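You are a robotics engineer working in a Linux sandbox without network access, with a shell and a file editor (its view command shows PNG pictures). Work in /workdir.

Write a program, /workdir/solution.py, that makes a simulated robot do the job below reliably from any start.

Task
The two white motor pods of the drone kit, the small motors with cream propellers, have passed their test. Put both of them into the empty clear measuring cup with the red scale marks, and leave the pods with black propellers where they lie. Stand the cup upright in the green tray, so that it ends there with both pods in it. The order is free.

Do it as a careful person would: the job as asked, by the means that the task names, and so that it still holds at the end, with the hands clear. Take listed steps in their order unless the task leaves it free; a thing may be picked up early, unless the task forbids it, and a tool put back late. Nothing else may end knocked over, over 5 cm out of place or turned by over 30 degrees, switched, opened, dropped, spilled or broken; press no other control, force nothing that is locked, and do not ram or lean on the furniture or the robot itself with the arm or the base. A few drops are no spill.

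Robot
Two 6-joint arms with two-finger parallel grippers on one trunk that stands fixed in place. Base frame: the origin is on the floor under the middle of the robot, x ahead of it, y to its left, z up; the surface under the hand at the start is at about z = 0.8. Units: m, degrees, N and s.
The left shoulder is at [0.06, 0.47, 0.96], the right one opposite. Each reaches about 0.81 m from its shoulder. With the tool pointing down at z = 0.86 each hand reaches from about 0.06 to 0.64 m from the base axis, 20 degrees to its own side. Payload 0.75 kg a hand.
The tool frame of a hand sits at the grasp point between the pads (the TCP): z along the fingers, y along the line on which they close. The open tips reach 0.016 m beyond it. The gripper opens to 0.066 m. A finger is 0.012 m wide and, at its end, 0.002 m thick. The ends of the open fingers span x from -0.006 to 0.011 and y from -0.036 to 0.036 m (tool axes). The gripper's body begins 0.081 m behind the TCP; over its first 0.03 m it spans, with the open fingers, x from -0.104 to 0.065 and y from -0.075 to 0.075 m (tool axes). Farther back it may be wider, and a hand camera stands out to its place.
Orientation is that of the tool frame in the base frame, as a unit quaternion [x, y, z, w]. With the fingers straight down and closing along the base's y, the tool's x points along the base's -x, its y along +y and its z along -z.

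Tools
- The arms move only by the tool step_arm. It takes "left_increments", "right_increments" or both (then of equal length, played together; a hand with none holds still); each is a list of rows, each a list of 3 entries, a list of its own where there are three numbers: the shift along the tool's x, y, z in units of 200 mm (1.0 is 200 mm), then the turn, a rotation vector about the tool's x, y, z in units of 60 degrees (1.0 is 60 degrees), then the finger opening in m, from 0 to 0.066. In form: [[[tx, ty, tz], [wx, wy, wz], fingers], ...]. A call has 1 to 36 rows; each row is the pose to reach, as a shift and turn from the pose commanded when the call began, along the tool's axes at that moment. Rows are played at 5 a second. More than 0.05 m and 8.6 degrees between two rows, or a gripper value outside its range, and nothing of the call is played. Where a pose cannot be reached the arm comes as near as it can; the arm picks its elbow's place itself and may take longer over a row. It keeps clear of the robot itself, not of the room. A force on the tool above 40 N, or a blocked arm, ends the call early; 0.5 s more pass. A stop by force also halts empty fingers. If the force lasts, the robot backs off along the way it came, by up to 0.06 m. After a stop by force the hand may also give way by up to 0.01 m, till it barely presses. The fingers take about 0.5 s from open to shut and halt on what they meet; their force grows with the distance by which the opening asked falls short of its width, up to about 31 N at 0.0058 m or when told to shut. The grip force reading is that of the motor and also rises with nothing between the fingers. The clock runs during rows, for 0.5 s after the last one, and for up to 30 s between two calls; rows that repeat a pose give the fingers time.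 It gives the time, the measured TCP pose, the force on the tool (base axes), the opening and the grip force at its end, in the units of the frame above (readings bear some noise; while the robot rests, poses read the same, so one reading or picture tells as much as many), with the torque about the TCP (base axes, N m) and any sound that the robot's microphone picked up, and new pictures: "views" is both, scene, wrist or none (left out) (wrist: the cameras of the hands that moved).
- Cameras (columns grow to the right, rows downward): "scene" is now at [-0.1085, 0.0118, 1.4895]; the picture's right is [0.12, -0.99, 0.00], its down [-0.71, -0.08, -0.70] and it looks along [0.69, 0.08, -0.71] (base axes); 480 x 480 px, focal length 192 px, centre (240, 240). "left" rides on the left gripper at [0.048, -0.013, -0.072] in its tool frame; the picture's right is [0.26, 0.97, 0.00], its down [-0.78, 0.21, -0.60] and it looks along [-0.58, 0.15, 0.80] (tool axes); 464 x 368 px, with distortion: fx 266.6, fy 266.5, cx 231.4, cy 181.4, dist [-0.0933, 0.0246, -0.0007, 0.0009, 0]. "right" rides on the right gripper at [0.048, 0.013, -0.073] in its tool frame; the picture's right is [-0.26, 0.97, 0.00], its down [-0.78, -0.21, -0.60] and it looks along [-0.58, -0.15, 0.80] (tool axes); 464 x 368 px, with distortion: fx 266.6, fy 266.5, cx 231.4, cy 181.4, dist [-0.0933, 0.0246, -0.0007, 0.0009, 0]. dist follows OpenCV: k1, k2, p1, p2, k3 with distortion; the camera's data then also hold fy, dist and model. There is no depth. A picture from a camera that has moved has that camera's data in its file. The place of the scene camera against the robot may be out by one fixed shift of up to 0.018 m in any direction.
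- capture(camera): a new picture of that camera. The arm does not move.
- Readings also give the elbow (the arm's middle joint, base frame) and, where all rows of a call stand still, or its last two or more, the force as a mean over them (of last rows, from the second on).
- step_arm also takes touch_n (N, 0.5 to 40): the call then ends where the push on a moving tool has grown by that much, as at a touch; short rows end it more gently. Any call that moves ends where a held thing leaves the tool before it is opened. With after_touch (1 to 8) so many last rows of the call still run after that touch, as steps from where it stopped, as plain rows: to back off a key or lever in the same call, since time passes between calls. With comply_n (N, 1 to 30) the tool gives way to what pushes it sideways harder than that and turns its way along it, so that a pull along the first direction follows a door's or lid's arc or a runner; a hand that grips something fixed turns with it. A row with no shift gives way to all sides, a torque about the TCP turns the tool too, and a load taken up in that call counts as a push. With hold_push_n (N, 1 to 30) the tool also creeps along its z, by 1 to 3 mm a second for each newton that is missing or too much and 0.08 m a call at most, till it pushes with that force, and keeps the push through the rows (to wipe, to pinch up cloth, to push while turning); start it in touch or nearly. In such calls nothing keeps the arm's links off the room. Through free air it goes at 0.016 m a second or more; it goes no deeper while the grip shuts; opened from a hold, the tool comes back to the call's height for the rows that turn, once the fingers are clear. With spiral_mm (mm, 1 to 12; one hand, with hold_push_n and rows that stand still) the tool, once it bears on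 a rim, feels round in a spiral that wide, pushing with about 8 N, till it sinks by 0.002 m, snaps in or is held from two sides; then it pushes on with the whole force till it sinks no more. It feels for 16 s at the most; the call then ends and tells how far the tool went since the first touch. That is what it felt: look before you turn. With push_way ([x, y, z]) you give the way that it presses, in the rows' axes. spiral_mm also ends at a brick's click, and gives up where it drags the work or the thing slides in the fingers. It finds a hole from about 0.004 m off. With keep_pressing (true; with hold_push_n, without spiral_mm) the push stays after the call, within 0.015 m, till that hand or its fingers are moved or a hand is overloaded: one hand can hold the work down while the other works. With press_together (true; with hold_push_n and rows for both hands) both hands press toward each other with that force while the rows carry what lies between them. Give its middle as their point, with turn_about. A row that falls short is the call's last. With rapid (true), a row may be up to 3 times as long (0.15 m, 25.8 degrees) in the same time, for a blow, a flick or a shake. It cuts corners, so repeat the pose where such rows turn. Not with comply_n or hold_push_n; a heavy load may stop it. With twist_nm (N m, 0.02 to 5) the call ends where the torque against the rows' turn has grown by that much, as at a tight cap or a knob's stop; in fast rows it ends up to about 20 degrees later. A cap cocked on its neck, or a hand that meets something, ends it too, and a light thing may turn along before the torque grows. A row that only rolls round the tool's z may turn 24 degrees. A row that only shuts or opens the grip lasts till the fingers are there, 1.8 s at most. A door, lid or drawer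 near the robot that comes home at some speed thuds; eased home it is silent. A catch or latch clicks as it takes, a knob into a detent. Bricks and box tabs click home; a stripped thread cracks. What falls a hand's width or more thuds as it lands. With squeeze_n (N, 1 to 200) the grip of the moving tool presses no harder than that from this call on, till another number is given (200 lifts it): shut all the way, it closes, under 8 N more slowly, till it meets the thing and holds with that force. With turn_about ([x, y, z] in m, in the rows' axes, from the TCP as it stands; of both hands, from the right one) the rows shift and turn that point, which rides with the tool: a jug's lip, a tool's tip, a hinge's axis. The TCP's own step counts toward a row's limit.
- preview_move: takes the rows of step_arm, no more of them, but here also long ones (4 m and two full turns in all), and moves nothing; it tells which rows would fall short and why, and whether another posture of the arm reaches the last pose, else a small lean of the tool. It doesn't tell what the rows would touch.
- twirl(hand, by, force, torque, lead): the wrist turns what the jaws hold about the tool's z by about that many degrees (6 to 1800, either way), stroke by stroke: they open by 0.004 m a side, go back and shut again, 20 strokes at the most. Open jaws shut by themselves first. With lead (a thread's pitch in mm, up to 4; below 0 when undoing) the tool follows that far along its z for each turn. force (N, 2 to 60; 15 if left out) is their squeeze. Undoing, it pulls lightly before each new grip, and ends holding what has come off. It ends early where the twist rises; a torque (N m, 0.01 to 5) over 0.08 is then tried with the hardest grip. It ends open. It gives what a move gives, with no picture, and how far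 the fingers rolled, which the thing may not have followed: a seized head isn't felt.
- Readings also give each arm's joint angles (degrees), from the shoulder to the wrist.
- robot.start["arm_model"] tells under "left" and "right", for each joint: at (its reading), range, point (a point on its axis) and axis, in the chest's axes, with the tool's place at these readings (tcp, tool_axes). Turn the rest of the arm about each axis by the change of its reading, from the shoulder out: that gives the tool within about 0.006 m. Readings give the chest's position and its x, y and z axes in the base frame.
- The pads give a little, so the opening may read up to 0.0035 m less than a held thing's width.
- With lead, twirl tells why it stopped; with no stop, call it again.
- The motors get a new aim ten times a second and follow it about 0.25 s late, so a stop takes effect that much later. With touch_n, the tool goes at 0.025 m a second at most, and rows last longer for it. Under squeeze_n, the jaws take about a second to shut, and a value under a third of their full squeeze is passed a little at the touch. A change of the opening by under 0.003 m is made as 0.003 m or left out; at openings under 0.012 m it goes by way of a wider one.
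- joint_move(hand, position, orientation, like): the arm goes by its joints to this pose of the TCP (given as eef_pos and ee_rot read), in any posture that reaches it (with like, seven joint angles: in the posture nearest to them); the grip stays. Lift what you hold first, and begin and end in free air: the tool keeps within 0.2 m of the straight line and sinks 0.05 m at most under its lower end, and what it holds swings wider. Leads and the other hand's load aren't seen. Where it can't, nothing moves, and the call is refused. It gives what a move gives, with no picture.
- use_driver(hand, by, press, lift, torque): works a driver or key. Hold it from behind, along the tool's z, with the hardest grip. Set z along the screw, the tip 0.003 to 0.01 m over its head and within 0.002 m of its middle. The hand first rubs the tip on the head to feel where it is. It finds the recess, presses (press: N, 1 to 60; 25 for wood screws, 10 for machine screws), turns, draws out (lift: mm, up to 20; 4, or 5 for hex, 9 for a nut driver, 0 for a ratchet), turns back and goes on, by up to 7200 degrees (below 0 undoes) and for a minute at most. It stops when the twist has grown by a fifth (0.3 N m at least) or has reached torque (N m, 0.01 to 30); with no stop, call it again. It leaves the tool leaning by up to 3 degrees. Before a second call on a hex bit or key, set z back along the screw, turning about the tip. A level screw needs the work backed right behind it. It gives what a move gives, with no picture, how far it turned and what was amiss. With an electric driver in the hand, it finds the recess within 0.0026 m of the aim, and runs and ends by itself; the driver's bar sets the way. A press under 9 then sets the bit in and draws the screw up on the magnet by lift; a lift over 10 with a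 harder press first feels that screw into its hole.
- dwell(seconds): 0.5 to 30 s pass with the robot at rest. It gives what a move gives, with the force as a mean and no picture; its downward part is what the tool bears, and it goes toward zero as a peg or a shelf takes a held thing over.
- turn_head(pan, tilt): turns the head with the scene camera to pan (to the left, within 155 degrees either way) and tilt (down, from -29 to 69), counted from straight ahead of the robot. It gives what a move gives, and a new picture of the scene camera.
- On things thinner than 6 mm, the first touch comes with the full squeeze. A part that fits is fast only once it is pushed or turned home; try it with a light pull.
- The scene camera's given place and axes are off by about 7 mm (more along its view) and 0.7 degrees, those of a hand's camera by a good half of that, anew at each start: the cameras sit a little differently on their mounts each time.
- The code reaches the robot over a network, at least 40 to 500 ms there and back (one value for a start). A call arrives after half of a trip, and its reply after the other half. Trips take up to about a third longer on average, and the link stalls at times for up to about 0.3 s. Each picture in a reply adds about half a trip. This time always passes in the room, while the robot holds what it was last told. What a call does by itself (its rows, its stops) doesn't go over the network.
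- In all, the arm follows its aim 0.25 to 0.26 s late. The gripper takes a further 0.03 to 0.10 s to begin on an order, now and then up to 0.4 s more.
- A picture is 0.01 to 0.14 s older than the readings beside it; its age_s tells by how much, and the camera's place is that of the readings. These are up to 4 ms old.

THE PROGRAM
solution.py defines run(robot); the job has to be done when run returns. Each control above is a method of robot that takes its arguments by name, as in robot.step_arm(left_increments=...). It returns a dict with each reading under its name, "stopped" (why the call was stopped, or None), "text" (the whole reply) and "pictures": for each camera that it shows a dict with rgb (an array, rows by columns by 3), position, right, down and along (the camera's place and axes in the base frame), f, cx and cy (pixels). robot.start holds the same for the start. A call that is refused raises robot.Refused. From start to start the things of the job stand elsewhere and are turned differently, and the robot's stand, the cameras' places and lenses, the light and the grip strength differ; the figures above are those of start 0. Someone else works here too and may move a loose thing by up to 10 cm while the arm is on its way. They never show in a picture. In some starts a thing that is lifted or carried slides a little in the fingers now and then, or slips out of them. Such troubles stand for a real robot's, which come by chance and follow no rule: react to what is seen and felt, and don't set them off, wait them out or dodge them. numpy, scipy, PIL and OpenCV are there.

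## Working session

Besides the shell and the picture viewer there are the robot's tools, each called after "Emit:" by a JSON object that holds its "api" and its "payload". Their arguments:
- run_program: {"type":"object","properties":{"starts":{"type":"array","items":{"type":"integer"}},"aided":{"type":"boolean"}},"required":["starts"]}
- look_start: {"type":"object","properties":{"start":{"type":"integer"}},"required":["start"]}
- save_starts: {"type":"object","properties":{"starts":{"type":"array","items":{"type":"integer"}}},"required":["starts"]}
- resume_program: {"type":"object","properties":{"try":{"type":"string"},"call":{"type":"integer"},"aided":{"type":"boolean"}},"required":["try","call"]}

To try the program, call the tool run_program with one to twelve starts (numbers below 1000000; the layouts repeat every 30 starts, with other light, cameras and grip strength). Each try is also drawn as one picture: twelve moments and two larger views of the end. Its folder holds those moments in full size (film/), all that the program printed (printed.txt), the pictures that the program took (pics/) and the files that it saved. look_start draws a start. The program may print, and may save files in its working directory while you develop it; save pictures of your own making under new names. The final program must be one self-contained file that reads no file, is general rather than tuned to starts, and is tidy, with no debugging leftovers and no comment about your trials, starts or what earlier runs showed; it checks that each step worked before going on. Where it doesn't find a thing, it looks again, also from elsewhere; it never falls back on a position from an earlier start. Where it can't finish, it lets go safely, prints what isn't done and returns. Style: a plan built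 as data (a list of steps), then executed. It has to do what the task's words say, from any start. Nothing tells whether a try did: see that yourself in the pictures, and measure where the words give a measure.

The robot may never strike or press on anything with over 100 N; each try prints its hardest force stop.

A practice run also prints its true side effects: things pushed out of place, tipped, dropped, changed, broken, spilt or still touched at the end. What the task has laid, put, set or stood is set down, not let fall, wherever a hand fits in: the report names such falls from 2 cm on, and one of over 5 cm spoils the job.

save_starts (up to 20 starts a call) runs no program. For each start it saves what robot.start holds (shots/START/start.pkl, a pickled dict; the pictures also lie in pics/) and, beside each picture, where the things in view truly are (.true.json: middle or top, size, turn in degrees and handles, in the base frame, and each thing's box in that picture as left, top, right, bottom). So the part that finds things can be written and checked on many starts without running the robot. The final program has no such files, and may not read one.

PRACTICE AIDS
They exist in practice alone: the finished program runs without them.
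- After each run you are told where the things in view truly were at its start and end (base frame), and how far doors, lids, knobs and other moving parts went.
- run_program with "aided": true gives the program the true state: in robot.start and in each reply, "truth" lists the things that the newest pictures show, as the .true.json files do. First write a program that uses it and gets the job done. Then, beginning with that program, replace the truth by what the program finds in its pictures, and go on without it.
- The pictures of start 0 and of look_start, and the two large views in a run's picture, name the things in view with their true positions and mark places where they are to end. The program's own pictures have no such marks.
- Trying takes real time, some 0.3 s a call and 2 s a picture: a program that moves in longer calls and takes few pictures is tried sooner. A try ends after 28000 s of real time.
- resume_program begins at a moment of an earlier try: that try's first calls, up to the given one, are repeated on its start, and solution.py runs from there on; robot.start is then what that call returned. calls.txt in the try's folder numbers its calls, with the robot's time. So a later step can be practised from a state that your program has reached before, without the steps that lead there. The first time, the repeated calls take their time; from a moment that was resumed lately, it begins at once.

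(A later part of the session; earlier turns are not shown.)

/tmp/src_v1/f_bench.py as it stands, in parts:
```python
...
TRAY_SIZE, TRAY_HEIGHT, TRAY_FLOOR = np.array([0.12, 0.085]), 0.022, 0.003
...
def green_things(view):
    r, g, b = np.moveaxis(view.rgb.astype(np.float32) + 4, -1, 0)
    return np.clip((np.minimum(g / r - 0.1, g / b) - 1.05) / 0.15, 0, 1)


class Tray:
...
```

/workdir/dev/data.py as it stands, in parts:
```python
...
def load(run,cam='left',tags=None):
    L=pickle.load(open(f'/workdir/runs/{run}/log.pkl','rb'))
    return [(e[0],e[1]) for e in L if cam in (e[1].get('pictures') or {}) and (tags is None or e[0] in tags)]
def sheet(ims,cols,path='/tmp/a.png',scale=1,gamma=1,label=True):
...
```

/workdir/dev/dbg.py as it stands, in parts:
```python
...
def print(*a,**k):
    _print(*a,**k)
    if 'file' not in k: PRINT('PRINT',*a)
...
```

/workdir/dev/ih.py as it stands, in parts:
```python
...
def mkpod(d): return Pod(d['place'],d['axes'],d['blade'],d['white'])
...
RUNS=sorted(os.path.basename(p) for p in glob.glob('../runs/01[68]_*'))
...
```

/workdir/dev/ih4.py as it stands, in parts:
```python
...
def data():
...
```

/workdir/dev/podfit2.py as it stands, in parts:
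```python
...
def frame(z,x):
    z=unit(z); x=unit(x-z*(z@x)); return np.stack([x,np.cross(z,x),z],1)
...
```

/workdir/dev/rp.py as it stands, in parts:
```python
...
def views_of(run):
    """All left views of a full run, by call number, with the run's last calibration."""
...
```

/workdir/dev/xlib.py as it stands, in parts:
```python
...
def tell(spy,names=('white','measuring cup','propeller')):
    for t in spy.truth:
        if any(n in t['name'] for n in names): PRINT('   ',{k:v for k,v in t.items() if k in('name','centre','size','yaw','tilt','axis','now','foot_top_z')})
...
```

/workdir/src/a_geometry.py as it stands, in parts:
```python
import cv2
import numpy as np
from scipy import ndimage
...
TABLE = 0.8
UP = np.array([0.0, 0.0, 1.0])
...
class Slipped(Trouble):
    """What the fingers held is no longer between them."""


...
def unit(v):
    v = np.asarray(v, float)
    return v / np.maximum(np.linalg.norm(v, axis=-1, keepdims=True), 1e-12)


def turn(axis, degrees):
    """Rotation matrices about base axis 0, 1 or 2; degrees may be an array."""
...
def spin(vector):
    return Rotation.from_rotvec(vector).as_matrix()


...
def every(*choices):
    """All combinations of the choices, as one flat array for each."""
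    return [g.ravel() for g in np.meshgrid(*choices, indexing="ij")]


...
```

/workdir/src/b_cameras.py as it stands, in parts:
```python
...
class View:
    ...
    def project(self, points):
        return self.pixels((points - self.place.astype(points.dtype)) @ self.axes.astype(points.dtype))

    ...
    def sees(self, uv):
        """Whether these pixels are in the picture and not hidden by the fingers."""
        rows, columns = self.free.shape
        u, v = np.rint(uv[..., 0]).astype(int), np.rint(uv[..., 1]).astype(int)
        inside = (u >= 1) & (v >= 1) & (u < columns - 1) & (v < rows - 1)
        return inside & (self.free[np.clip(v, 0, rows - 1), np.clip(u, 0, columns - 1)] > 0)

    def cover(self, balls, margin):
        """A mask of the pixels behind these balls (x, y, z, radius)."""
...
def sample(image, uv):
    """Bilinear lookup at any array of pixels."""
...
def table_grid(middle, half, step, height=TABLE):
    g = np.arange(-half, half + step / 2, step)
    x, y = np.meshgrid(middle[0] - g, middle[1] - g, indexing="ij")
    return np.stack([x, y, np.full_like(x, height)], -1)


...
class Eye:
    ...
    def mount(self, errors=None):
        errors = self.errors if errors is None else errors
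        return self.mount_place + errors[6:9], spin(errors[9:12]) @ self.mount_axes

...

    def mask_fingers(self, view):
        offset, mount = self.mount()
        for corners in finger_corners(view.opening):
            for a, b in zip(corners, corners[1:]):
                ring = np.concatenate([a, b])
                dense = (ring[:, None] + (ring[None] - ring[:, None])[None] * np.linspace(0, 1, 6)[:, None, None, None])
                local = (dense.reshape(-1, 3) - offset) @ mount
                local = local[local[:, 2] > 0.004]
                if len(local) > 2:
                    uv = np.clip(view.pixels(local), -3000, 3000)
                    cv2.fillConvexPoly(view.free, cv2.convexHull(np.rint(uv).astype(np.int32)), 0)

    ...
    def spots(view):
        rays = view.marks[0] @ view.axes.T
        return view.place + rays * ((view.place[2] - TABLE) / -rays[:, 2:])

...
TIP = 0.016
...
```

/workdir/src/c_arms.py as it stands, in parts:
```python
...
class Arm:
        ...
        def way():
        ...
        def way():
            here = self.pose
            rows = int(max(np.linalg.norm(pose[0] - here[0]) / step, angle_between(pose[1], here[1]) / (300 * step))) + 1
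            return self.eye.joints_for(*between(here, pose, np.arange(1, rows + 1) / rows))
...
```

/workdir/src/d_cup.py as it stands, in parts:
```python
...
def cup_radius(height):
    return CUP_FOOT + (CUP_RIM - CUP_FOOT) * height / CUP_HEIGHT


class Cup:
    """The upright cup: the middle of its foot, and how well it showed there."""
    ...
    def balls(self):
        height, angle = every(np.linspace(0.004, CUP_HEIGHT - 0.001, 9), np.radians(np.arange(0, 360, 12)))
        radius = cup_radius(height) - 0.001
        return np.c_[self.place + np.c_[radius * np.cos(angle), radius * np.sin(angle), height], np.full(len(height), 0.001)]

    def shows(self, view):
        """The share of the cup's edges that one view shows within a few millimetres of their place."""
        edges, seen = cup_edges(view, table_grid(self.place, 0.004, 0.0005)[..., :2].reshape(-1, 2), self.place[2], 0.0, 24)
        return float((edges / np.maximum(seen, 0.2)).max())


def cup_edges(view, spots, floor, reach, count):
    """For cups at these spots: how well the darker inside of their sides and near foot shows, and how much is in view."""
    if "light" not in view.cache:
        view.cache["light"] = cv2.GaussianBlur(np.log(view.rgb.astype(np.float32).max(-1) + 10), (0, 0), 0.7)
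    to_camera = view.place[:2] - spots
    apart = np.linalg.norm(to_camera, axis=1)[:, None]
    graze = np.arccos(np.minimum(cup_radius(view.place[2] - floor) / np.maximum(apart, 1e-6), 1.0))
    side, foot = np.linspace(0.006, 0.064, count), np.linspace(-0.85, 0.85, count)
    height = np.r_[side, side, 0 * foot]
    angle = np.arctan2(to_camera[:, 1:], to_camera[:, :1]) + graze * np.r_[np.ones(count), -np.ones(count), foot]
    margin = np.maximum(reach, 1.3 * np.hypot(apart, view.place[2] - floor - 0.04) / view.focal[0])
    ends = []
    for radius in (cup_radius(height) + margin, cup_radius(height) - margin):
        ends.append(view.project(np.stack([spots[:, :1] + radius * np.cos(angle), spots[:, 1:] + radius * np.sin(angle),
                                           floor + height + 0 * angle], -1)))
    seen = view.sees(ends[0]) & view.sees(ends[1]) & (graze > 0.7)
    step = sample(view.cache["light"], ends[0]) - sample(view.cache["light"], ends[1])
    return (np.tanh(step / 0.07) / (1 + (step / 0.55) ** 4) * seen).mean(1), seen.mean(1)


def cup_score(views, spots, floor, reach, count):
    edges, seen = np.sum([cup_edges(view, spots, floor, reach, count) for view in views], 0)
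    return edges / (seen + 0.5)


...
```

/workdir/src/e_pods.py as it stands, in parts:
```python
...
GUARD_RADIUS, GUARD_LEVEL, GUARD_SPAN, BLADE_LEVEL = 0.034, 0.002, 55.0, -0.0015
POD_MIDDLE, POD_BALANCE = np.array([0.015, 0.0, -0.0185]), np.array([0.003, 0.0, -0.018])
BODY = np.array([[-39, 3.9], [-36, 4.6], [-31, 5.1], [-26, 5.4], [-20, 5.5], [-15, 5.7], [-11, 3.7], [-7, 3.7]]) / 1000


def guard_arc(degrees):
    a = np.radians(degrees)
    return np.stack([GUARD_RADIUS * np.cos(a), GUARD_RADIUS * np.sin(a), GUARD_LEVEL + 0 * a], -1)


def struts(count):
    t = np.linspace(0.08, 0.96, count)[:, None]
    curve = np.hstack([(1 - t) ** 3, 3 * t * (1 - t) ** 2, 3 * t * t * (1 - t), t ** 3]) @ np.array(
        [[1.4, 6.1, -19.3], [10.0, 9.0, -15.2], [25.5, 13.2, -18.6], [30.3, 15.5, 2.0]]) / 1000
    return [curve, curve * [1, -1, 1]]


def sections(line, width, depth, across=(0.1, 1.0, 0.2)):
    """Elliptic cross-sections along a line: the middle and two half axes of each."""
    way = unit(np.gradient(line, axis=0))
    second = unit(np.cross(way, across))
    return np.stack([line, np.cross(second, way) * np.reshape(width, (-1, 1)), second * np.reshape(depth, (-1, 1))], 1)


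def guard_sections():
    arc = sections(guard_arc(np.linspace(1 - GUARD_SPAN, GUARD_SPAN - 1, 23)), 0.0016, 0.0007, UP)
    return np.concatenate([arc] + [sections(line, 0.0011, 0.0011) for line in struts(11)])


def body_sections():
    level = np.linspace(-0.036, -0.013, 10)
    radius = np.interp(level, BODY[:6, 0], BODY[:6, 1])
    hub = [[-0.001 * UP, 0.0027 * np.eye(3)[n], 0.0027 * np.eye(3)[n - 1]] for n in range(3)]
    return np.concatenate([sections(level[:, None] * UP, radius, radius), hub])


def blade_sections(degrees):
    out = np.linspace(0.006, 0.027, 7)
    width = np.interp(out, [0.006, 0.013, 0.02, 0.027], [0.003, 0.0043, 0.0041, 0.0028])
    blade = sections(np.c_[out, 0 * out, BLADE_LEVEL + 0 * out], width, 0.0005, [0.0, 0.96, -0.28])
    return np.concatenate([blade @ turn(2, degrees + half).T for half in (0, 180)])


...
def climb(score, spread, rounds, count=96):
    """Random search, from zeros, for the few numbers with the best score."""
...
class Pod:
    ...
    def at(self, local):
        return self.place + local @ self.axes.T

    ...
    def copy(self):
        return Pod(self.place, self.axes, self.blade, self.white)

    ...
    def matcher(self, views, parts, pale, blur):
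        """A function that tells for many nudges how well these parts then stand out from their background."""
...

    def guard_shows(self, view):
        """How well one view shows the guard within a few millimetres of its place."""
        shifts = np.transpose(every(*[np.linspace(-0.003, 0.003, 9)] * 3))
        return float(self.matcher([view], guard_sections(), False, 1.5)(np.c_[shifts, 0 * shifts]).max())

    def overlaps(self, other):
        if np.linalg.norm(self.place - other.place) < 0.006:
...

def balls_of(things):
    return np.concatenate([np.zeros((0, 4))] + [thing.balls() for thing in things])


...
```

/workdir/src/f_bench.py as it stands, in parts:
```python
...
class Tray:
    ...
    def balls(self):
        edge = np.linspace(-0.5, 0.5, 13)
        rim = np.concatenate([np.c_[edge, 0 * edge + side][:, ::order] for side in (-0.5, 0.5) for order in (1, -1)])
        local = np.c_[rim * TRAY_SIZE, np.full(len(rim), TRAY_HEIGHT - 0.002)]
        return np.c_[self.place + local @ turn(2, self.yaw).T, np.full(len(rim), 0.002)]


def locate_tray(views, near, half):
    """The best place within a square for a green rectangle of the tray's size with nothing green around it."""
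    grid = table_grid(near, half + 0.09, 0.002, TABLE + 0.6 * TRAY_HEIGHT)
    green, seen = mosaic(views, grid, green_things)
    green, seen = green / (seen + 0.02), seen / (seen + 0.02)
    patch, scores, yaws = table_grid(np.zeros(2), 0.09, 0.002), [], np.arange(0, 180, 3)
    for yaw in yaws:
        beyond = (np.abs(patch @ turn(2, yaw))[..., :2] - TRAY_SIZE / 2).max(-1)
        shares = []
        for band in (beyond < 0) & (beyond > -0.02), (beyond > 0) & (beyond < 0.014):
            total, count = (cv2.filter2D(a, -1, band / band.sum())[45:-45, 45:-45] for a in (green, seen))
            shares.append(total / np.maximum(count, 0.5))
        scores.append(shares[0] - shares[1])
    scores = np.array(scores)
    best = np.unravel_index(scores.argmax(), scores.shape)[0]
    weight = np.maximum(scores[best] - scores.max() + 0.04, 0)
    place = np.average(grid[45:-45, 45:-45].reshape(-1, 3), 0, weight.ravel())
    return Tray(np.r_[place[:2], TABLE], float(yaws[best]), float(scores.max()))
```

View /tmp/a.png

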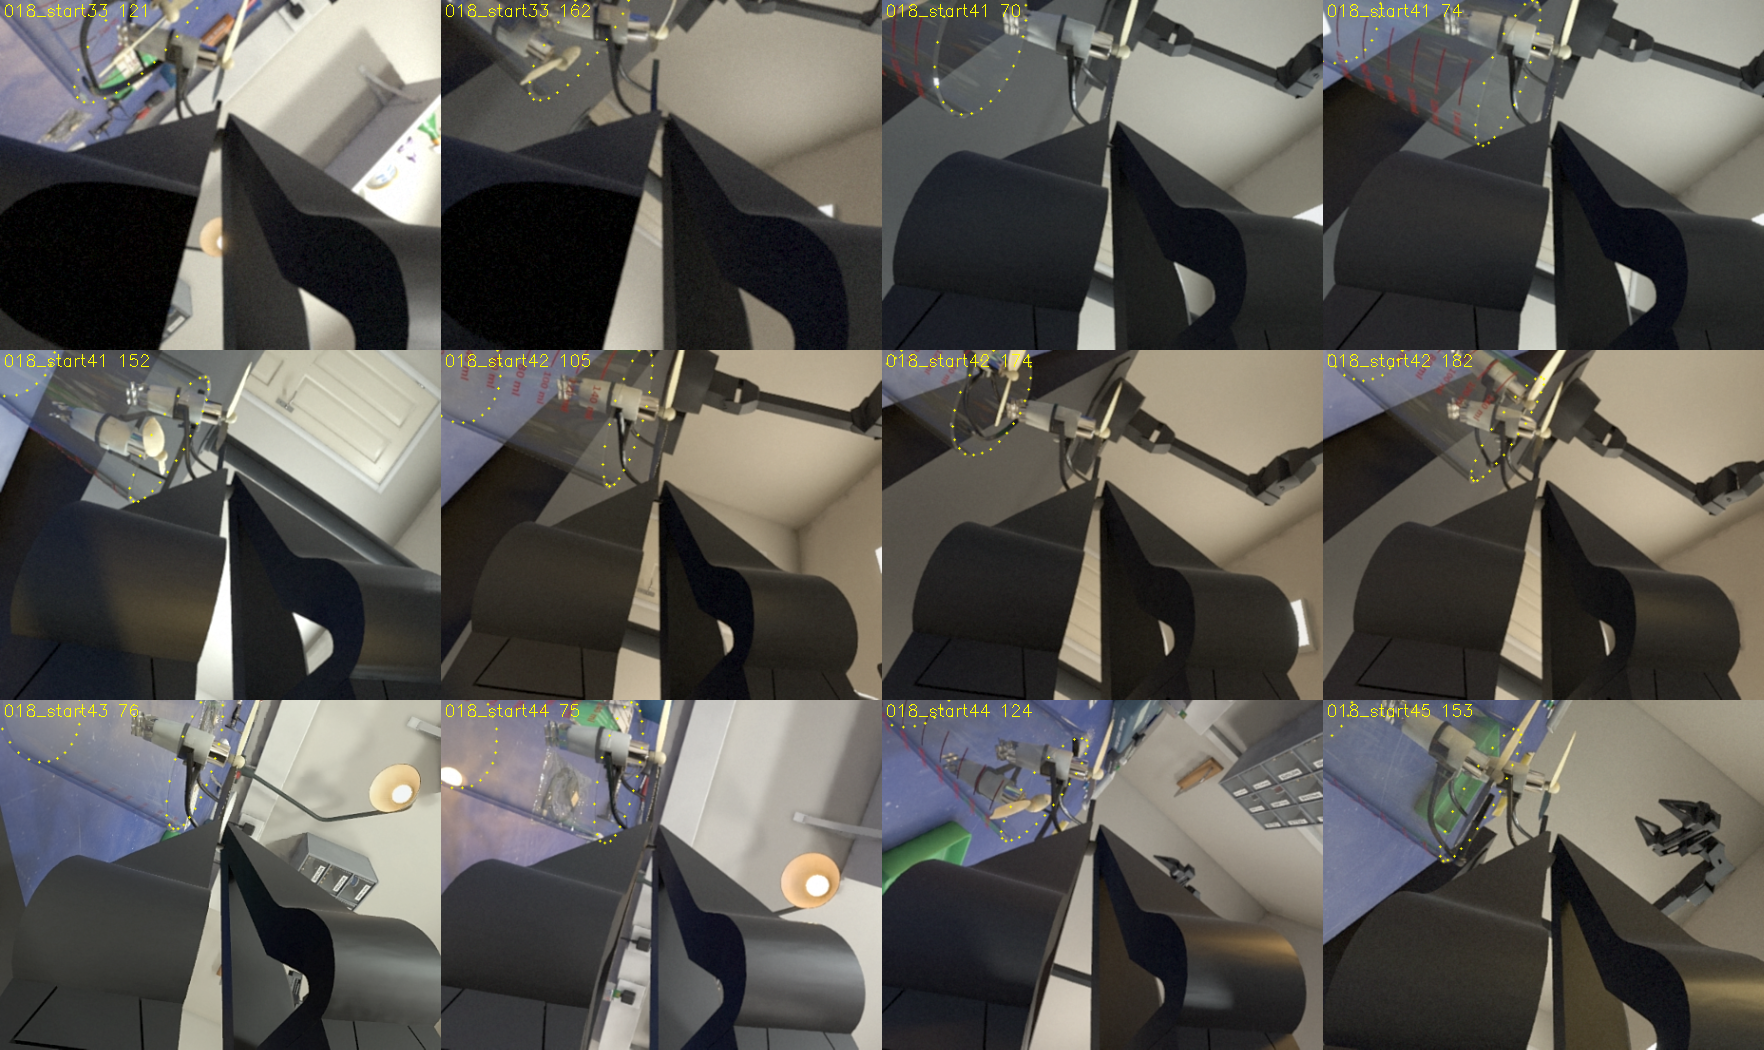

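```bash
cd /workdir/dev; cat > c3.py <<'EOF'
from ih import *
import copy
def steps(view, spots, floor, reach, count):
    if "light" not in view.cache:
        view.cache["light"] = cv2.GaussianBlur(np.log(view.rgb.astype(np.float32).max(-1) + 10), (0, 0), 0.7)
    to_camera = view.place[:2] - spots
    apart = np.linalg.norm(to_camera, axis=1)[:, None]
    graze = np.arccos(np.minimum(cup_radius(view.place[2] - floor) / np.maximum(apart, 1e-6), 1.0))
    side, foot = np.linspace(0.006, 0.064, count), np.linspace(-0.85, 0.85, count)
    height = np.r_[side, side, 0 * foot]
    angle = np.arctan2(to_camera[:, 1:], to_camera[:, :1]) + graze * np.r_[np.ones(count), -np.ones(count), foot]
    margin = np.maximum(reach, 1.3 * np.hypot(apart, view.place[2] - floor - 0.04) / view.focal[0])
    ends = []
    for radius in (cup_radius(height) + margin, cup_radius(height) - margin):
        ends.append(view.project(np.stack([spots[:, :1] + radius * np.cos(angle), spots[:, 1:] + radius * np.sin(angle),
                                           floor + height + 0 * angle], -1)))
    seen = view.sees(ends[0]) & view.sees(ends[1]) & (graze > 0.7)
    return sample(view.cache["light"], ends[0]) - sample(view.cache["light"], ends[1]), seen
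def shows(view,place,n=96,seg=16,k=.05,reach=0.0):
    s,seen=steps(view,table_grid(place,.003,.0004)[...,:2].reshape(-1,2),place[2],reach,n)
    e=np.tanh(s/k)/(1+(s/.9)**4)*seen
    return float((np.abs(e.reshape(len(e),-1,seg).mean(2)).mean(1)/np.maximum(seen.mean(1),.15)).max())
cases=[];others=[]
for run in RUNS:
    E,V=views_of(run); N=pickle.load(open(f'../runs/{run}/eye.pkl','rb'))['notes']; cup=None
    for n,v in N:
        if v[0]=='cup': cup=Cup(v[1],v[2])
        if v[0]=='held':
            pod=mkpod(v[3]); view=copy.copy(V[n]); d=np.linalg.norm((pod.place-cup.place)[:2])
            view.free=view.free&(1-view.cover(pod.balls(),.003))
            if d>.2: others.append(view)
            elif d<.03 and pod.place[2]<.91: cases.append((run,n,view,cup.place,'low'))
            elif d>.04: cases.append((run,n,view,cup.place,'glance'))
for kw in (dict(),dict(seg=32),dict(seg=24,k=.03),dict(seg=24,reach=.001)):
  print(kw)
  for kind in ('low','glance'):
    pos=[];neg=[]
    for run,n,view,place,k in cases:
        if k!=kind: continue
        pos.append(shows(view,place,**kw))
        for o in others[n%3::3]:
            u=copy.copy(view); u.rgb,u.cache,u.free=o.rgb,o.cache,view.free&o.free; neg.append(shows(u,place,**kw))
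    print(' ',kind,np.sort(pos).round(2),np.percentile(neg,[50,80,95,99,100]).round(2))
EOF
time python c3.py
```

```text
{}
  low [0.8  0.89 0.9  0.91 0.92 0.93 0.93 0.94 0.95 0.95 0.95 0.95 0.95 0.96 0.96 0.97 0.98 0.99 0.99 0.99 0.99 0.99 1.   1.  ] [0.58 0.75 0.82 0.84 0.86]
  glance [0.   0.76 0.81 0.84 0.9  0.94 0.95 0.95 0.95 0.95 0.96 0.96 0.97 0.98 0.98 0.98 0.99] [0.43 0.53 0.61 0.74 0.77]
{'seg': 32}
  low [0.68 0.75 0.8  0.89 0.9  0.92 0.93 0.94 0.94 0.95 0.95 0.95 0.95 0.95 0.96 0.96 0.97 0.99 0.99 0.99 0.99 0.99 1.   1.  ] [0.53 0.71 0.8  0.84 0.84]
  glance [0.   0.76 0.81 0.84 0.89 0.9  0.9  0.94 0.95 0.95 0.95 0.96 0.97 0.98 0.98 0.98 0.99] [0.39 0.5  0.58 0.61 0.73]
{'seg': 24, 'k': 0.03}
  low [0.81 0.84 0.91 0.95 0.96 0.96 0.97 0.97 0.98 0.98 0.98 0.98 0.98 0.99 0.99 0.99 0.99 1.   1.   1.   1.   1.   1.   1.  ] [0.62 0.77 0.86 0.9  0.92]
  glance [0.   0.89 0.92 0.94 0.95 0.96 0.96 0.98 0.98 0.99 0.99 0.99 0.99 0.99 1.   1.   1.  ] [0.49 0.61 0.7  0.75 0.79]
{'seg': 24, 'reach': 0.001}
  low [0.78 0.81 0.9  0.93 0.94 0.94 0.94 0.94 0.94 0.96 0.97 0.98 0.98 0.98 0.98 0.98 0.99 0.99 0.99 0.99 1.   1.   1.   1.  ] [0.62 0.75 0.85 0.91 0.91]
  glance [0.   0.77 0.81 0.84 0.9  0.92 0.94 0.94 0.95 0.95 0.95 0.96 0.97 0.98 0.98 0.98 0.99] [0.41 0.51 0.58 0.68 0.71]
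real	0m14.002s
user	0m12.519s
sys	0m1.649s
```

```bash
cd /workdir/dev; cat > c4.py <<'EOF'
exec(open('c3.py').read().split('for kw in')[0])
def shows(view,place,n=96,seg=24,k=.05,half=.003,er=7,floor=.2):
    view=copy.copy(view); view.free=cv2.erode(view.free,np.ones((er,er)))
    s,seen=steps(view,table_grid(place,half,.0004)[...,:2].reshape(-1,2),place[2],0,n)
    e=np.tanh(s/k)/(1+(s/.9)**4)*seen
    return float((np.abs(e.reshape(len(e),-1,seg).mean(2)).mean(1)/np.maximum(seen.mean(1),floor)).max()),seen.mean()
for kw in (dict(),dict(er=15),dict(er=15,floor=.25),dict(er=15,k=.08),dict(er=15,k=.08,seg=48)):
  print(kw)
  for kind in ('low','glance'):
    pos=[];neg=[];top=[]
    for run,n,view,place,k in cases:
        if k!=kind: continue
        pos.append(shows(view,place,**kw))
        for o in others[n%3::3]:
            u=copy.copy(view); u.rgb,u.cache,u.free=o.rgb,o.cache,view.free&o.free; neg.append(shows(u,place,**kw)[0]); top.append((neg[-1],u,place))
    pos=np.array(sorted(pos)); print(' ',kind,pos[:8,0].round(2),pos[:8,1].round(2),np.percentile(neg,[50,80,95,99,100]).round(2))
    if kind=='low': best=sorted(top,key=lambda x:-x[0])[:8]
ims=[]
for s,u,place in best:
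    im=(u.rgb*(.6+.4*u.free[...,None])).astype(np.uint8); a=np.radians(np.arange(0,360,15))
    for h in (0,.064):
        for p in u.project(place+np.c_[cup_radius(h)*np.cos(a),cup_radius(h)*np.sin(a),h+0*a]): cv2.circle(im,tuple(np.clip(p,-999,999).round().astype(int).tolist()),1,(255,255,0),-1)
    ims.append(im[:220,:300])
sheet(ims,4,label=['%.2f'%b[0] for b in best],gamma=.75,scale=1.3)
EOF
time python c4.py
```

```text
{}
  low [0.6  0.79 0.85 0.87 0.89 0.92 0.93 0.93] [0.09 0.14 0.29 0.29 0.4  0.4  0.31 0.35] [0.51 0.7  0.81 0.85 0.87]
  glance [0.   0.77 0.81 0.84 0.9  0.92 0.94 0.94] [0. 1. 1. 1. 1. 1. 1. 1.] [0.41 0.51 0.58 0.68 0.71]
{'er': 15}
  low [0.6  0.79 0.84 0.87 0.89 0.92 0.93 0.93] [0.09 0.14 0.27 0.28 0.4  0.4  0.3  0.33] [0.52 0.68 0.8  0.85 0.87]
  glance [0.   0.77 0.81 0.84 0.9  0.92 0.94 0.94] [0. 1. 1. 1. 1. 1. 1. 1.] [0.41 0.51 0.58 0.68 0.71]
{'er': 15, 'floor': 0.25}
  low [0.48 0.63 0.84 0.87 0.89 0.91 0.92 0.93] [0.09 0.14 0.27 0.28 0.4  0.15 0.4  0.3 ] [0.5  0.67 0.8  0.85 0.87]
  glance [0.   0.77 0.81 0.84 0.9  0.92 0.94 0.94] [0. 1. 1. 1. 1. 1. 1. 1.] [0.41 0.51 0.58 0.68 0.71]
{'er': 15, 'k': 0.08}
  low [0.56 0.78 0.81 0.83 0.83 0.84 0.85 0.87] [0.09 0.14 0.28 0.27 0.4  0.4  0.34 0.15] [0.45 0.61 0.71 0.78 0.79]
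  glance [0.   0.63 0.67 0.7  0.8  0.85 0.85 0.86] [0. 1. 1. 1. 1. 1. 1. 1.] [0.33 0.41 0.49 0.6  0.62]
{'er': 15, 'k': 0.08, 'seg': 48}
  low [0.56 0.67 0.7  0.78 0.79 0.81 0.82 0.85] [0.09 0.27 0.37 0.14 0.4  0.28 0.4  0.34] [0.39 0.56 0.68 0.71 0.78]
  glance [0.   0.59 0.67 0.7  0.8  0.83 0.84 0.85] [0. 1. 1. 1. 1. 1. 1. 1.] [0.29 0.4  0.45 0.48 0.53]
real	0m17.136s
user	0m16.131s
sys	0m1.204s
```

View /tmp/a.png

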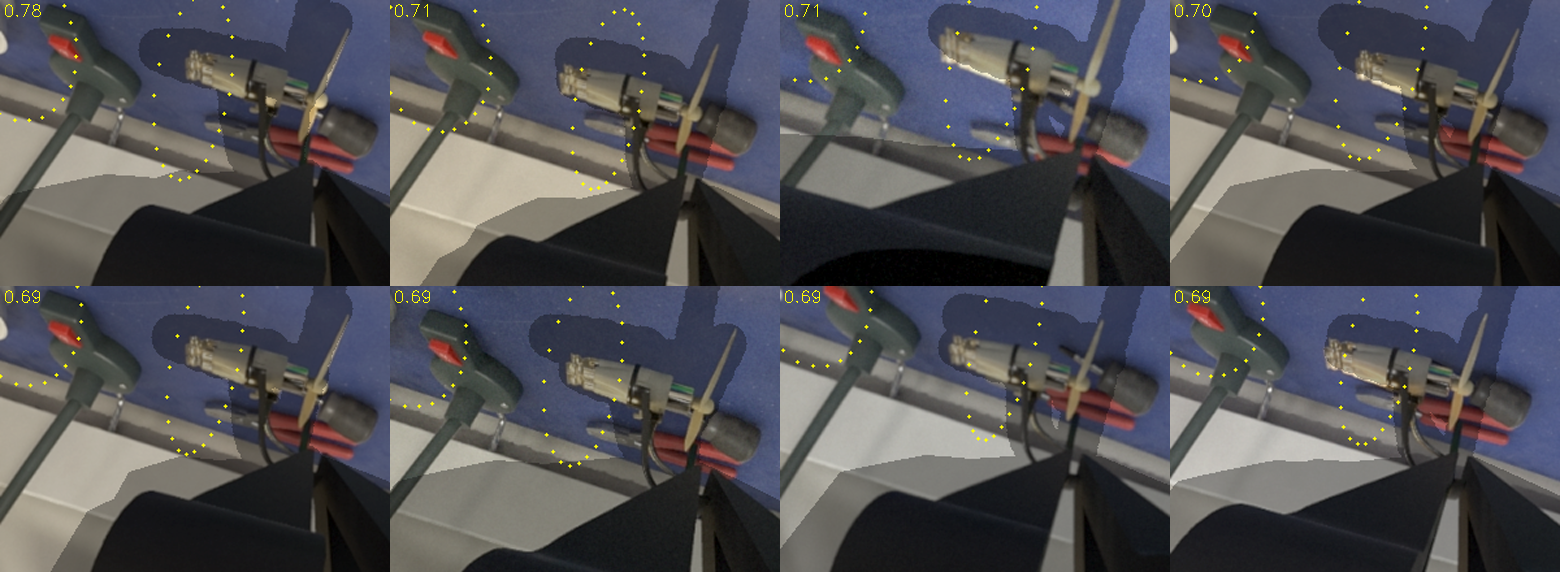

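```bash
cd /workdir/dev; cat > c5.py <<'EOF'
from ih import *
ims=[];lab=[]
for run in RUNS[2:]:
    E,V=views_of(run); N=pickle.load(open(f'../runs/{run}/eye.pkl','rb'))['notes']
    s=[n for n,v in N if v[0]=='shut on cup']
    if not s: continue
    tray=[v for n,v in N if v[0]=='tray' and n<s[0]][-1]; T=Tray(tray[1],tray[2],tray[3])
    for n in [k for k in V if k>s[0]][:2]:
        im=V[n].rgb.copy()
        for u in V[n].project(T.balls()[:,:3]): cv2.circle(im,tuple(np.clip(u,-999,999).round().astype(int).tolist()),1,(255,255,0),-1)
        ims.append(im); lab.append(f'{run} {n}')
sheet(ims,4,label=lab,gamma=.75,scale=.9)
EOF
python c5.py
```

```text
(no output)
```

View /tmp/a.png

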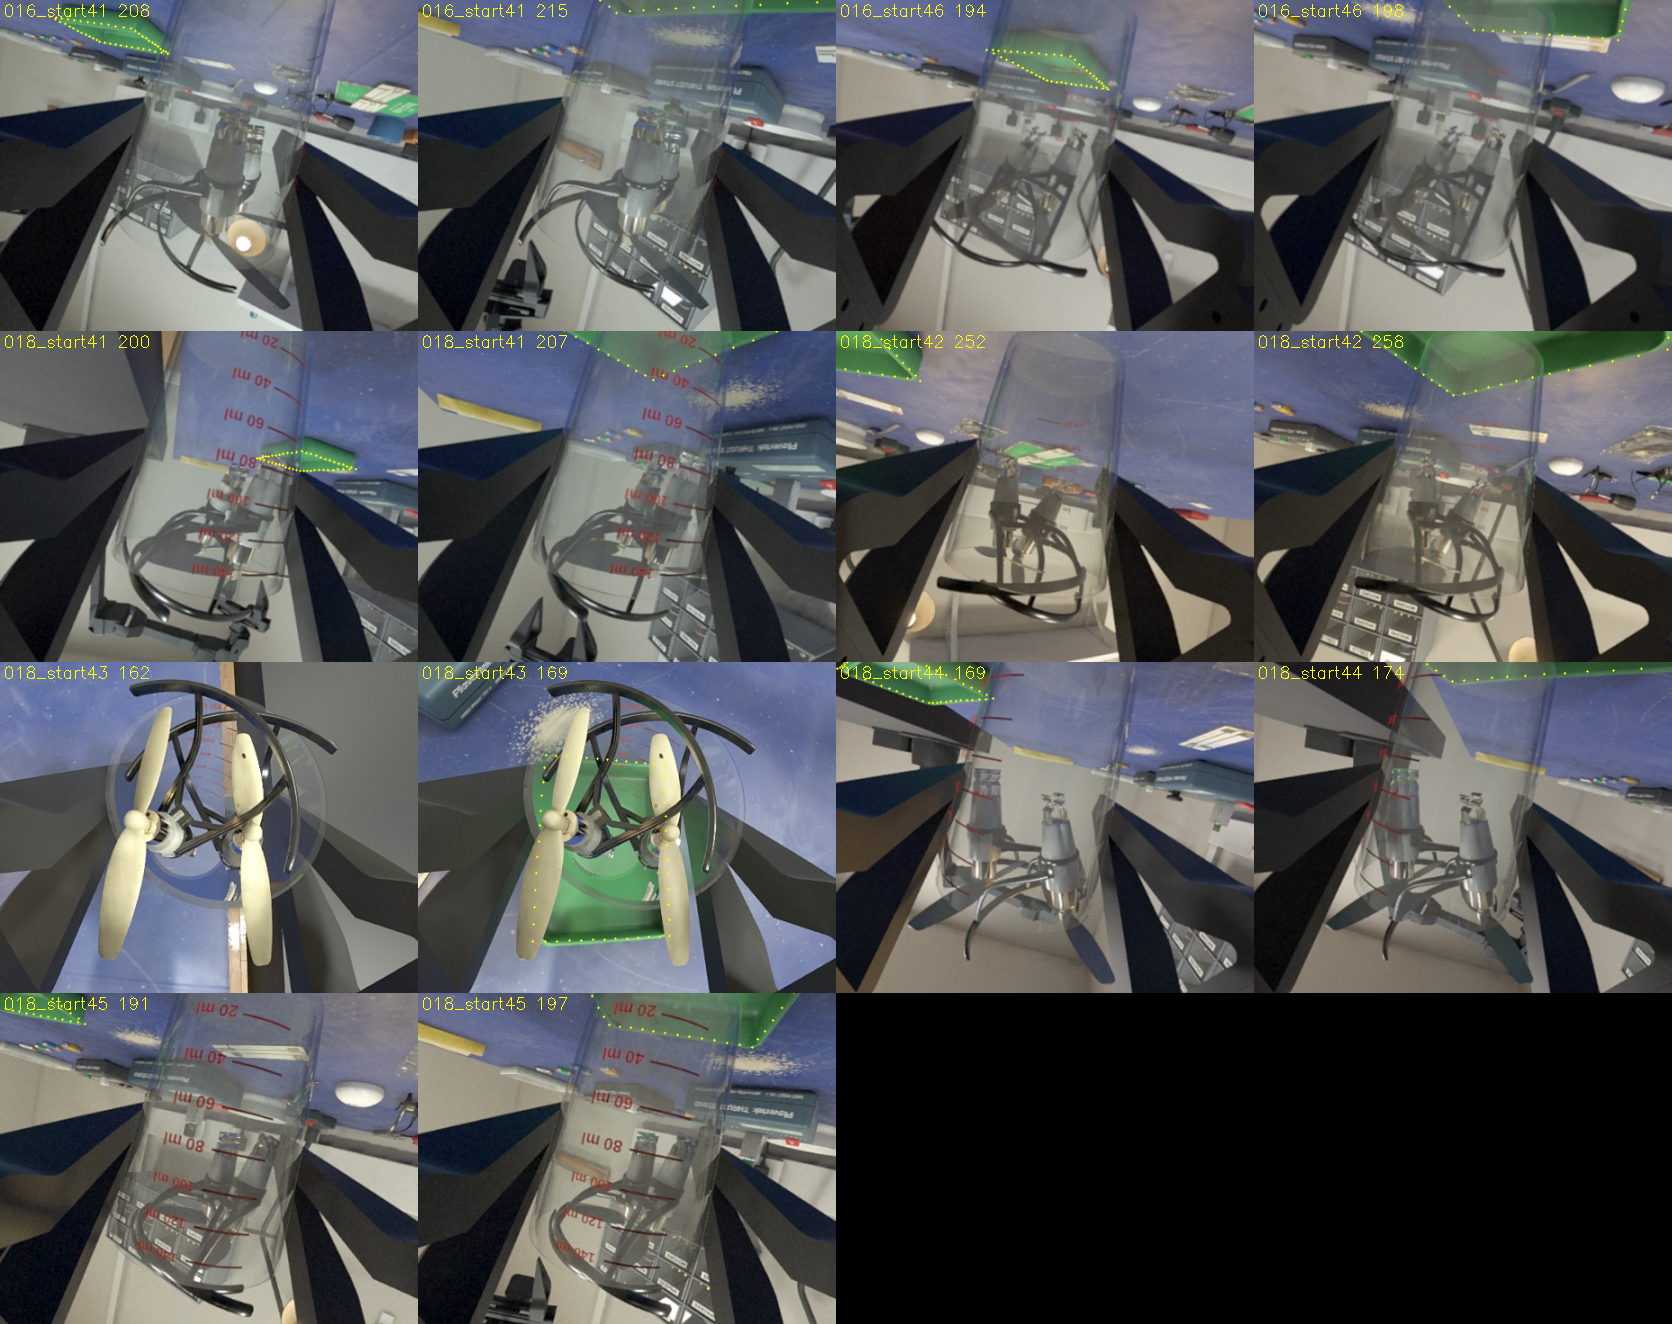

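```bash
cd /workdir; cp -r src /tmp/src_v2; python - <<'EOF'
import re
def sub(f,a,b):
    s=open(f).read(); assert s.count(a)==1,(f,a,s.count(a)); open(f,'w').write(s.replace(a,b))
f='src/a_geometry.py'
sub(f,'import cv2\n','import copy\n\nimport cv2\n')
sub(f,'"""What the fingers held is no longer between them."""','"""What the fingers held may no longer be between them."""')
f='src/b_cameras.py'
sub(f,'''    def mask_fingers(self, view):''','''    def from_tool(self, view):
        """The same view with its pose given in the tool frame."""
        local = copy.copy(view)
        local.place, local.axes = self.mount()
        return local

    def mask_fingers(self, view):''')
f='src/d_cup.py'
sub(f,'''    def shows(self, view):
        """The share of the cup's edges that one view shows within a few millimetres of their place."""
        edges, seen = cup_edges(view, table_grid(self.place, 0.004, 0.0005)[..., :2].reshape(-1, 2), self.place[2], 0.0, 24)
        return float((edges / np.maximum(seen, 0.2)).max())


def cup_edges(view, spots, floor, reach, count):
    """For cups at these spots: how well the darker inside of their sides and near foot shows, and how much is in view."""
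''','''    def shows(self, view):
        """How well one view shows edges, of any kind, close to the cup's; 1 if too little of it is in view to tell."""
        spots = table_grid(self.place, 0.003, 0.0004)[..., :2].reshape(-1, 2)
        step, seen = cup_edges(view, spots, self.place[2], 0.0, 96, 0.074)
        stretches = (np.tanh(step / 0.05) / (1 + (step / 0.9) ** 4) * seen).reshape(len(spots), -1, 24).mean(2)
        share = np.abs(stretches).mean(1) / np.maximum(seen.mean(1), 0.1)
        return float(share.max()) if seen.mean(1).min() > 0.1 else 1.0


def cup_edges(view, spots, floor, reach, count, top):
    """For cups at these spots: how much darker it is inside their sides and near foot, and where that is in view."""
''')
sub(f,'np.linspace(0.006, 0.064, count)','np.linspace(0.006, top, count)')
sub(f,'''    step = sample(view.cache["light"], ends[0]) - sample(view.cache["light"], ends[1])
    return (np.tanh(step / 0.07) / (1 + (step / 0.55) ** 4) * seen).mean(1), seen.mean(1)


def cup_score(views, spots, floor, reach, count):
    edges, seen = np.sum([cup_edges(view, spots, floor, reach, count) for view in views], 0)
    return edges / (seen + 0.5)
''','''    return sample(view.cache["light"], ends[0]) - sample(view.cache["light"], ends[1]), seen


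def cup_score(views, spots, floor, reach, count):
    edges, share = 0.0, 0.0
    for view in views:
        step, seen = cup_edges(view, spots, floor, reach, count, 0.064)
        edges, share = edges + (np.tanh(step / 0.07) / (1 + (step / 0.55) ** 4) * seen).mean(1), share + seen.mean(1)
    return edges / (share + 0.5)
''')
f='src/e_pods.py'
sub(f,'[[1.4, 6.1, -19.3], [10.0, 9.0, -15.2], [25.5, 13.2, -18.6], [30.3, 15.5, 2.0]]','[[3.2, 6.2, -18.8], [11.3, 9.2, -14.4], [26.0, 14.1, -18.4], [30.0, 15.4, 1.2]]')
sub(f,'''    def guard_shows(self, view):
        """How well one view shows the guard within a few millimetres of its place."""
        shifts = np.transpose(every(*[np.linspace(-0.003, 0.003, 9)] * 3))
        return float(self.matcher([view], guard_sections(), False, 1.5)(np.c_[shifts, 0 * shifts]).max())

''','')
sub(f,'''def blade_sections(degrees):''','''def clamp_sections(toward):
    """The black band round the body, on the side that faces this way."""
    a = np.arctan2(toward[1], toward[0]) + np.radians(np.linspace(-60, 60, 9))
    return sections(np.c_[0.0058 * np.cos(a), 0.0058 * np.sin(a), -0.0227 + 0 * a], 0.0006, 0.0006, UP)


def blade_sections(degrees):''')
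sub(f,'''def balls_of(things):''','''class Pinched(Pod):
    """A white pod in the tool frame, held by its guard, which can slide and roll between the pads but stays between them."""

    SLACK = np.array([0.0015, 0.0004, 0.001, 0.002, 0.003])

    def __init__(self, pod):
        degrees = np.arange(-GUARD_SPAN, GUARD_SPAN + 1)
        arc = pod.at(guard_arc(degrees))
        nearest = np.argmin(np.abs(arc[:, 0]) + 0.3 * np.abs(arc[:, 2] - TIP + 0.003))
        flatten = spin(np.cross(pod.axes[:, 2], [0.0, np.sign(pod.axes[1, 2]), 0.0]))
        super().__init__(arc[nearest] * [1, 0, 1] + flatten @ (pod.place - arc[nearest]), flatten @ pod.axes, pod.blade, True)
        self.pinched = degrees[nearest]

    def nudged(self, by):
        pivot, tangent = self.at(guard_arc(self.pinched)), self.axes @ turn(2, self.pinched)[:, 1]
        swing = spin(by[..., 3:4] / 0.03 * np.eye(3)[1]) @ spin(by[..., 4:5] / 0.03 * tangent)
        return pivot + by[..., :3] + swing @ (self.place - pivot), swing @ self.axes

    def follow(self, view):
        """Take the pose that a view, given in the tool frame, shows, if it shows the pod at all."""
        body, total = body_sections(), np.zeros(5)
        parts = [(guard_sections(), False, 2), (clamp_sections((view.place - self.place) @ self.axes), False, 2),
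                 (body[:-3], True, 2), (body[-3:], True, 1)]
        for blur in (5, 3, 1.7, 1):
            matchers = [(self.matcher([view], part, pale, blur), weight / 7) for part, pale, weight in parts]

            def match(by):
                return sum(weight * matcher(by) for matcher, weight in matchers)
            total += climb(lambda by: match(total + by) - 0.03 * np.log1p(((total + by) / self.SLACK) ** 2).sum(1),
                           self.SLACK * blur / 3.5, 9, 160)
        self.score = float(match(total[None])[0])
        if self.score > LEAST_HELD:
            self.place, self.axes = self.nudged(total)


def balls_of(things):''')
sub(f,'''[-11, 3.7], [-7, 3.7]]) / 1000
''','''[-11, 3.7], [-7, 3.7]]) / 1000
LEAST_HELD = 0.17
''')
f='src/f_bench.py'
sub(f,'''def locate_tray(views, near, half):''','''    def shows(self, view):
        """How well the green in one view agrees with the tray's outline there; 1 if too little of it is in view to tell."""
        grid = table_grid(self.place, 0.12, 0.003, TABLE + TRAY_HEIGHT)
        beyond = [(np.abs((points - self.place) @ turn(2, self.yaw))[..., :2] - TRAY_SIZE / 2).max(-1) for points in
                  (grid, view.place + (grid - view.place) * (view.place[2] - TABLE) / (view.place[2] - grid[..., 2:]))]
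        uv = view.project(grid)
        seen, green = view.sees(uv) & ((grid - view.place) @ view.axes[:, 2] > 0.02), sample(green_things(view), uv) > 0.3
        inside, outside = seen & (beyond[0] < -0.003), seen & (np.minimum(*beyond) > 0.012)
        either = inside.sum() + (green & outside).sum()
        return (green & inside).sum() / either if either > 40 else 1.0


def locate_tray(views, near, half):''')
s=open(f).read().replace('''np.full(len(rim), 0.002)]


    def shows''','''np.full(len(rim), 0.002)]

    def shows'''); open(f,'w').write(s)
EOF
cd dev; cat > c6.py <<'EOF'
from ih4 import *
import copy
print('tray')
rng=np.random.default_rng(0)
for run in RUNS:
    E,V=views_of(run); N=pickle.load(open(f'../runs/{run}/eye.pkl','rb'))['notes']
    s=[n for n,v in N if v[0]=='shut on cup']
    if not s: continue
    tray=[v for n,v in N if v[0]=='tray' and n<s[0]][-1]; T=Tray(tray[1],tray[2],tray[3])
    n=[k for k in V if k>s[0]][1]
    print(run,n,round(T.shows(V[n]),2),np.sort([Tray(T.place+np.r_[unit(rng.normal(size=2))*.035,0],T.yaw,0).shows(V[n]) for _ in range(12)]).round(2))
print('cup')
for run in RUNS:
    E,V=views_of(run); N=pickle.load(open(f'../runs/{run}/eye.pkl','rb'))['notes']; cup=None; o=[]
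    for n,v in N:
        if v[0]=='cup': cup=Cup(v[1],v[2])
        if v[0] in('held','confirm'):
            view=copy.copy(V[n])
            if v[0]=='held':
                pod=mkpod(v[3]); d=np.linalg.norm((pod.place-cup.place)[:2]); view.free=view.free&(1-view.cover(pod.balls(),.003))
                if d>.15: continue
                k='G' if d>.04 else 'L' if pod.place[2]<.91 else 'H'
            elif view.opening<.05: continue
            else: k='C'
            o.append('%s%.2f'%(k,cup.shows(view)))
    print(run,*o)
print('held')
for run,prior,seq in data():
    h=Pinched(prior); o=[]; t=time.time()
    for n,v,hub,z in seq:
        b=h.balls(); h.follow(v); o.append('s%.2f d%.1f e%.1f/%.1f |'%(h.score,np.linalg.norm((h.balls()-b)[:,:3],axis=1).max()*1e3,np.linalg.norm(h.place-hub)*1e3,np.degrees(np.arccos(min(1,h.axes[:,2]@z)))))
    print(run,*o,'%.2f'%((time.time()-t)/len(seq)))
EOF
python c6.py
```

```text
tray
016_start0 208 0.92 [0.   0.02 0.03 0.08 0.13 0.18 0.18 0.23 0.23 0.29 0.31 0.35]
016_start34 166 0.88 [0.   0.   0.   0.18 0.26 0.27 0.52 1.   1.   1.   1.   1.  ]
016_start41 215 0.76 [0.   0.   0.09 0.23 0.23 0.32 0.32 0.34 0.34 0.46 0.59 1.  ]
016_start46 198 0.87 [0.25 0.32 0.32 0.33 0.33 0.35 0.43 0.46 0.53 0.59 0.6  0.61]
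018_start41 207 0.77 [0.1  0.12 0.25 0.25 0.26 0.26 0.27 0.27 0.27 0.3  0.3  0.36]
018_start42 258 0.82 [0.32 0.33 0.38 0.39 0.4  0.4  0.4  0.4  0.4  0.4  0.46 0.47]
018_start43 169 0.55 [0.28 0.28 0.28 0.28 0.28 0.29 0.3  0.39 0.4  0.4  0.4  0.41]
018_start44 174 0.84 [0.   0.   0.   0.05 0.27 0.28 0.31 0.31 0.37 0.42 0.51 0.64]
018_start45 197 0.7 [0.16 0.17 0.21 0.22 0.27 0.29 0.38 0.39 0.39 0.4  0.45 0.53]
cup
016_start0 H1.00 L0.99 H0.99 L0.96
016_start34 H1.00 L0.96 H0.99 L1.00
016_start41 H0.99 L0.95 H1.00 L0.85
016_start46 H0.99 L0.83 H0.86 L0.83
018_start33 G0.98 H1.00 L1.00 G0.95 H1.00 L1.00 H1.00 G0.94 H1.00 L0.98
018_start41 G0.91 H0.82 L0.81 G0.95 H0.73 L0.96 G0.94 H1.00 L0.94 C0.86 C0.86
018_start42 G0.98 H0.97 L0.95 G0.95 H0.99 L0.95 G0.84 H0.99 L0.85 G0.81 H0.98 L0.85 C0.96 C0.95
018_start43 G0.97 H0.95 L0.97 G0.95 H1.00 L1.00 C1.00 C0.67
018_start44 G0.96 H1.00 L0.99 G0.73 H1.00 L0.95 C0.96 C0.82
018_start45 G0.99 H0.99 L0.94 G0.98 H1.00 L0.98 C0.96 C0.70
held
016_start0 s0.22 d0.6 e2.6/1.2 | s0.27 d1.2 e1.8/1.6 | s0.19 d1.7 e1.3/0.9 | 0.06
016_start0 s0.54 d1.6 e1.1/1.6 | s0.44 d0.3 e2.0/1.3 | s0.35 d0.2 e2.2/0.9 | 0.06
016_start34 s0.43 d4.3 e5.1/1.8 | s0.39 d0.4 e4.2/1.6 | s0.33 d1.3 e4.9/1.1 | 0.06
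016_start34 s0.49 d4.0 e4.6/1.8 | s0.43 d0.7 e6.3/1.9 | s0.37 d0.4 e6.2/1.2 | 0.06
016_start41 s0.43 d4.4 e8.2/0.3 | s0.38 d1.3 e4.2/0.3 | s0.35 d0.8 e4.6/0.5 | 0.06
016_start41 s0.50 d5.2 e8.0/0.6 | s0.45 d0.9 e4.8/0.5 | s0.36 d0.3 e5.3/0.2 | 0.06
016_start46 s0.41 d1.3 e1.7/1.3 | s0.17 d3.2 e1.9/1.6 | s0.19 d2.0 e1.6/1.1 | 0.06
016_start46 s0.52 d0.9 e1.2/1.5 | s0.40 d0.6 e1.3/1.1 | s0.33 d0.4 e1.6/0.6 | 0.06
018_start33 s0.24 d2.2 e1.1/1.9 | s0.41 d2.6 e0.6/1.8 | s0.33 d0.5 e0.8/1.5 | s0.30 d0.8 e0.9/1.2 | 0.06
018_start33 s0.42 d3.2 e2.2/1.5 | s0.29 d0.8 e1.8/1.2 | s0.28 d0.4 e1.6/1.4 | s0.25 d0.3 e1.2/1.3 | 0.06
018_start33 s0.40 d3.2 e1.9/1.0 | s0.45 d2.9 e1.3/0.9 | s0.34 d2.9 e3.3/0.6 | s0.37 d3.9 e3.2/0.1 | 0.06
018_start41 s0.33 d3.1 e1.3/0.4 | s0.51 d0.4 e0.7/0.5 | s0.38 d0.5 e0.7/0.3 | s0.41 d0.3 e0.9/0.5 | s0.50 d0.5 e0.1/0.4 | s0.42 d0.6 e0.8/0.1 | s0.38 d0.3 e1.3/0.5 | 0.06
018_start41 s0.51 d1.2 e1.3/0.1 | s0.48 d0.5 e0.3/0.4 | s0.36 d0.8 e0.3/0.2 | s0.33 d0.3 e0.8/0.5 | 0.06
018_start42 s0.42 d2.9 e1.2/1.9 | s0.50 d0.5 e1.2/1.7 | s0.37 d1.4 e0.9/1.1 | s0.40 d0.5 e1.3/0.8 | s0.52 d0.5 e1.0/0.8 | s0.36 d0.8 e1.1/0.3 | s0.41 d0.5 e1.2/0.5 | 0.06
018_start42 s0.53 d1.9 e1.4/1.7 | s0.49 d0.4 e0.9/1.3 | s0.36 d0.6 e1.2/1.0 | s0.38 d0.5 e1.2/0.9 | s0.52 d0.6 e0.6/0.6 | s0.39 d0.7 e0.7/0.4 | s0.40 d0.3 e1.2/0.6 | 0.06
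018_start43 s0.28 d3.4 e1.9/1.1 | s0.46 d8.6 e0.9/0.7 | s0.30 d3.9 e1.0/1.3 | s0.24 d0.7 e1.1/1.3 | 0.06
018_start43 s0.53 d1.5 e0.8/0.3 | s0.46 d3.2 e0.3/0.2 | s0.45 d0.5 e0.9/0.1 | s0.41 d0.4 e1.4/0.1 | 0.06
018_start44 s0.27 d2.1 e5.5/1.8 | s0.46 d1.4 e3.8/1.2 | s0.36 d0.2 e0.6/0.9 | s0.29 d0.4 e0.8/0.8 | 0.06
018_start44 s0.54 d2.7 e6.6/1.9 | s0.48 d0.3 e2.2/2.0 | s0.45 d0.5 e2.1/0.9 | s0.27 d0.6 e1.3/0.8 | 0.06
018_start45 s0.25 d2.1 e0.7/1.3 | s0.46 d1.3 e1.1/1.6 | s0.40 d0.8 e0.5/1.4 | s0.38 d0.8 e0.7/1.4 | 0.06
018_start45 s0.55 d0.6 e1.4/0.9 | s0.38 d0.6 e1.3/0.4 | s0.41 d0.6 e1.8/0.8 | s0.15 d0.0 e1.3/0.9 | 0.06
```

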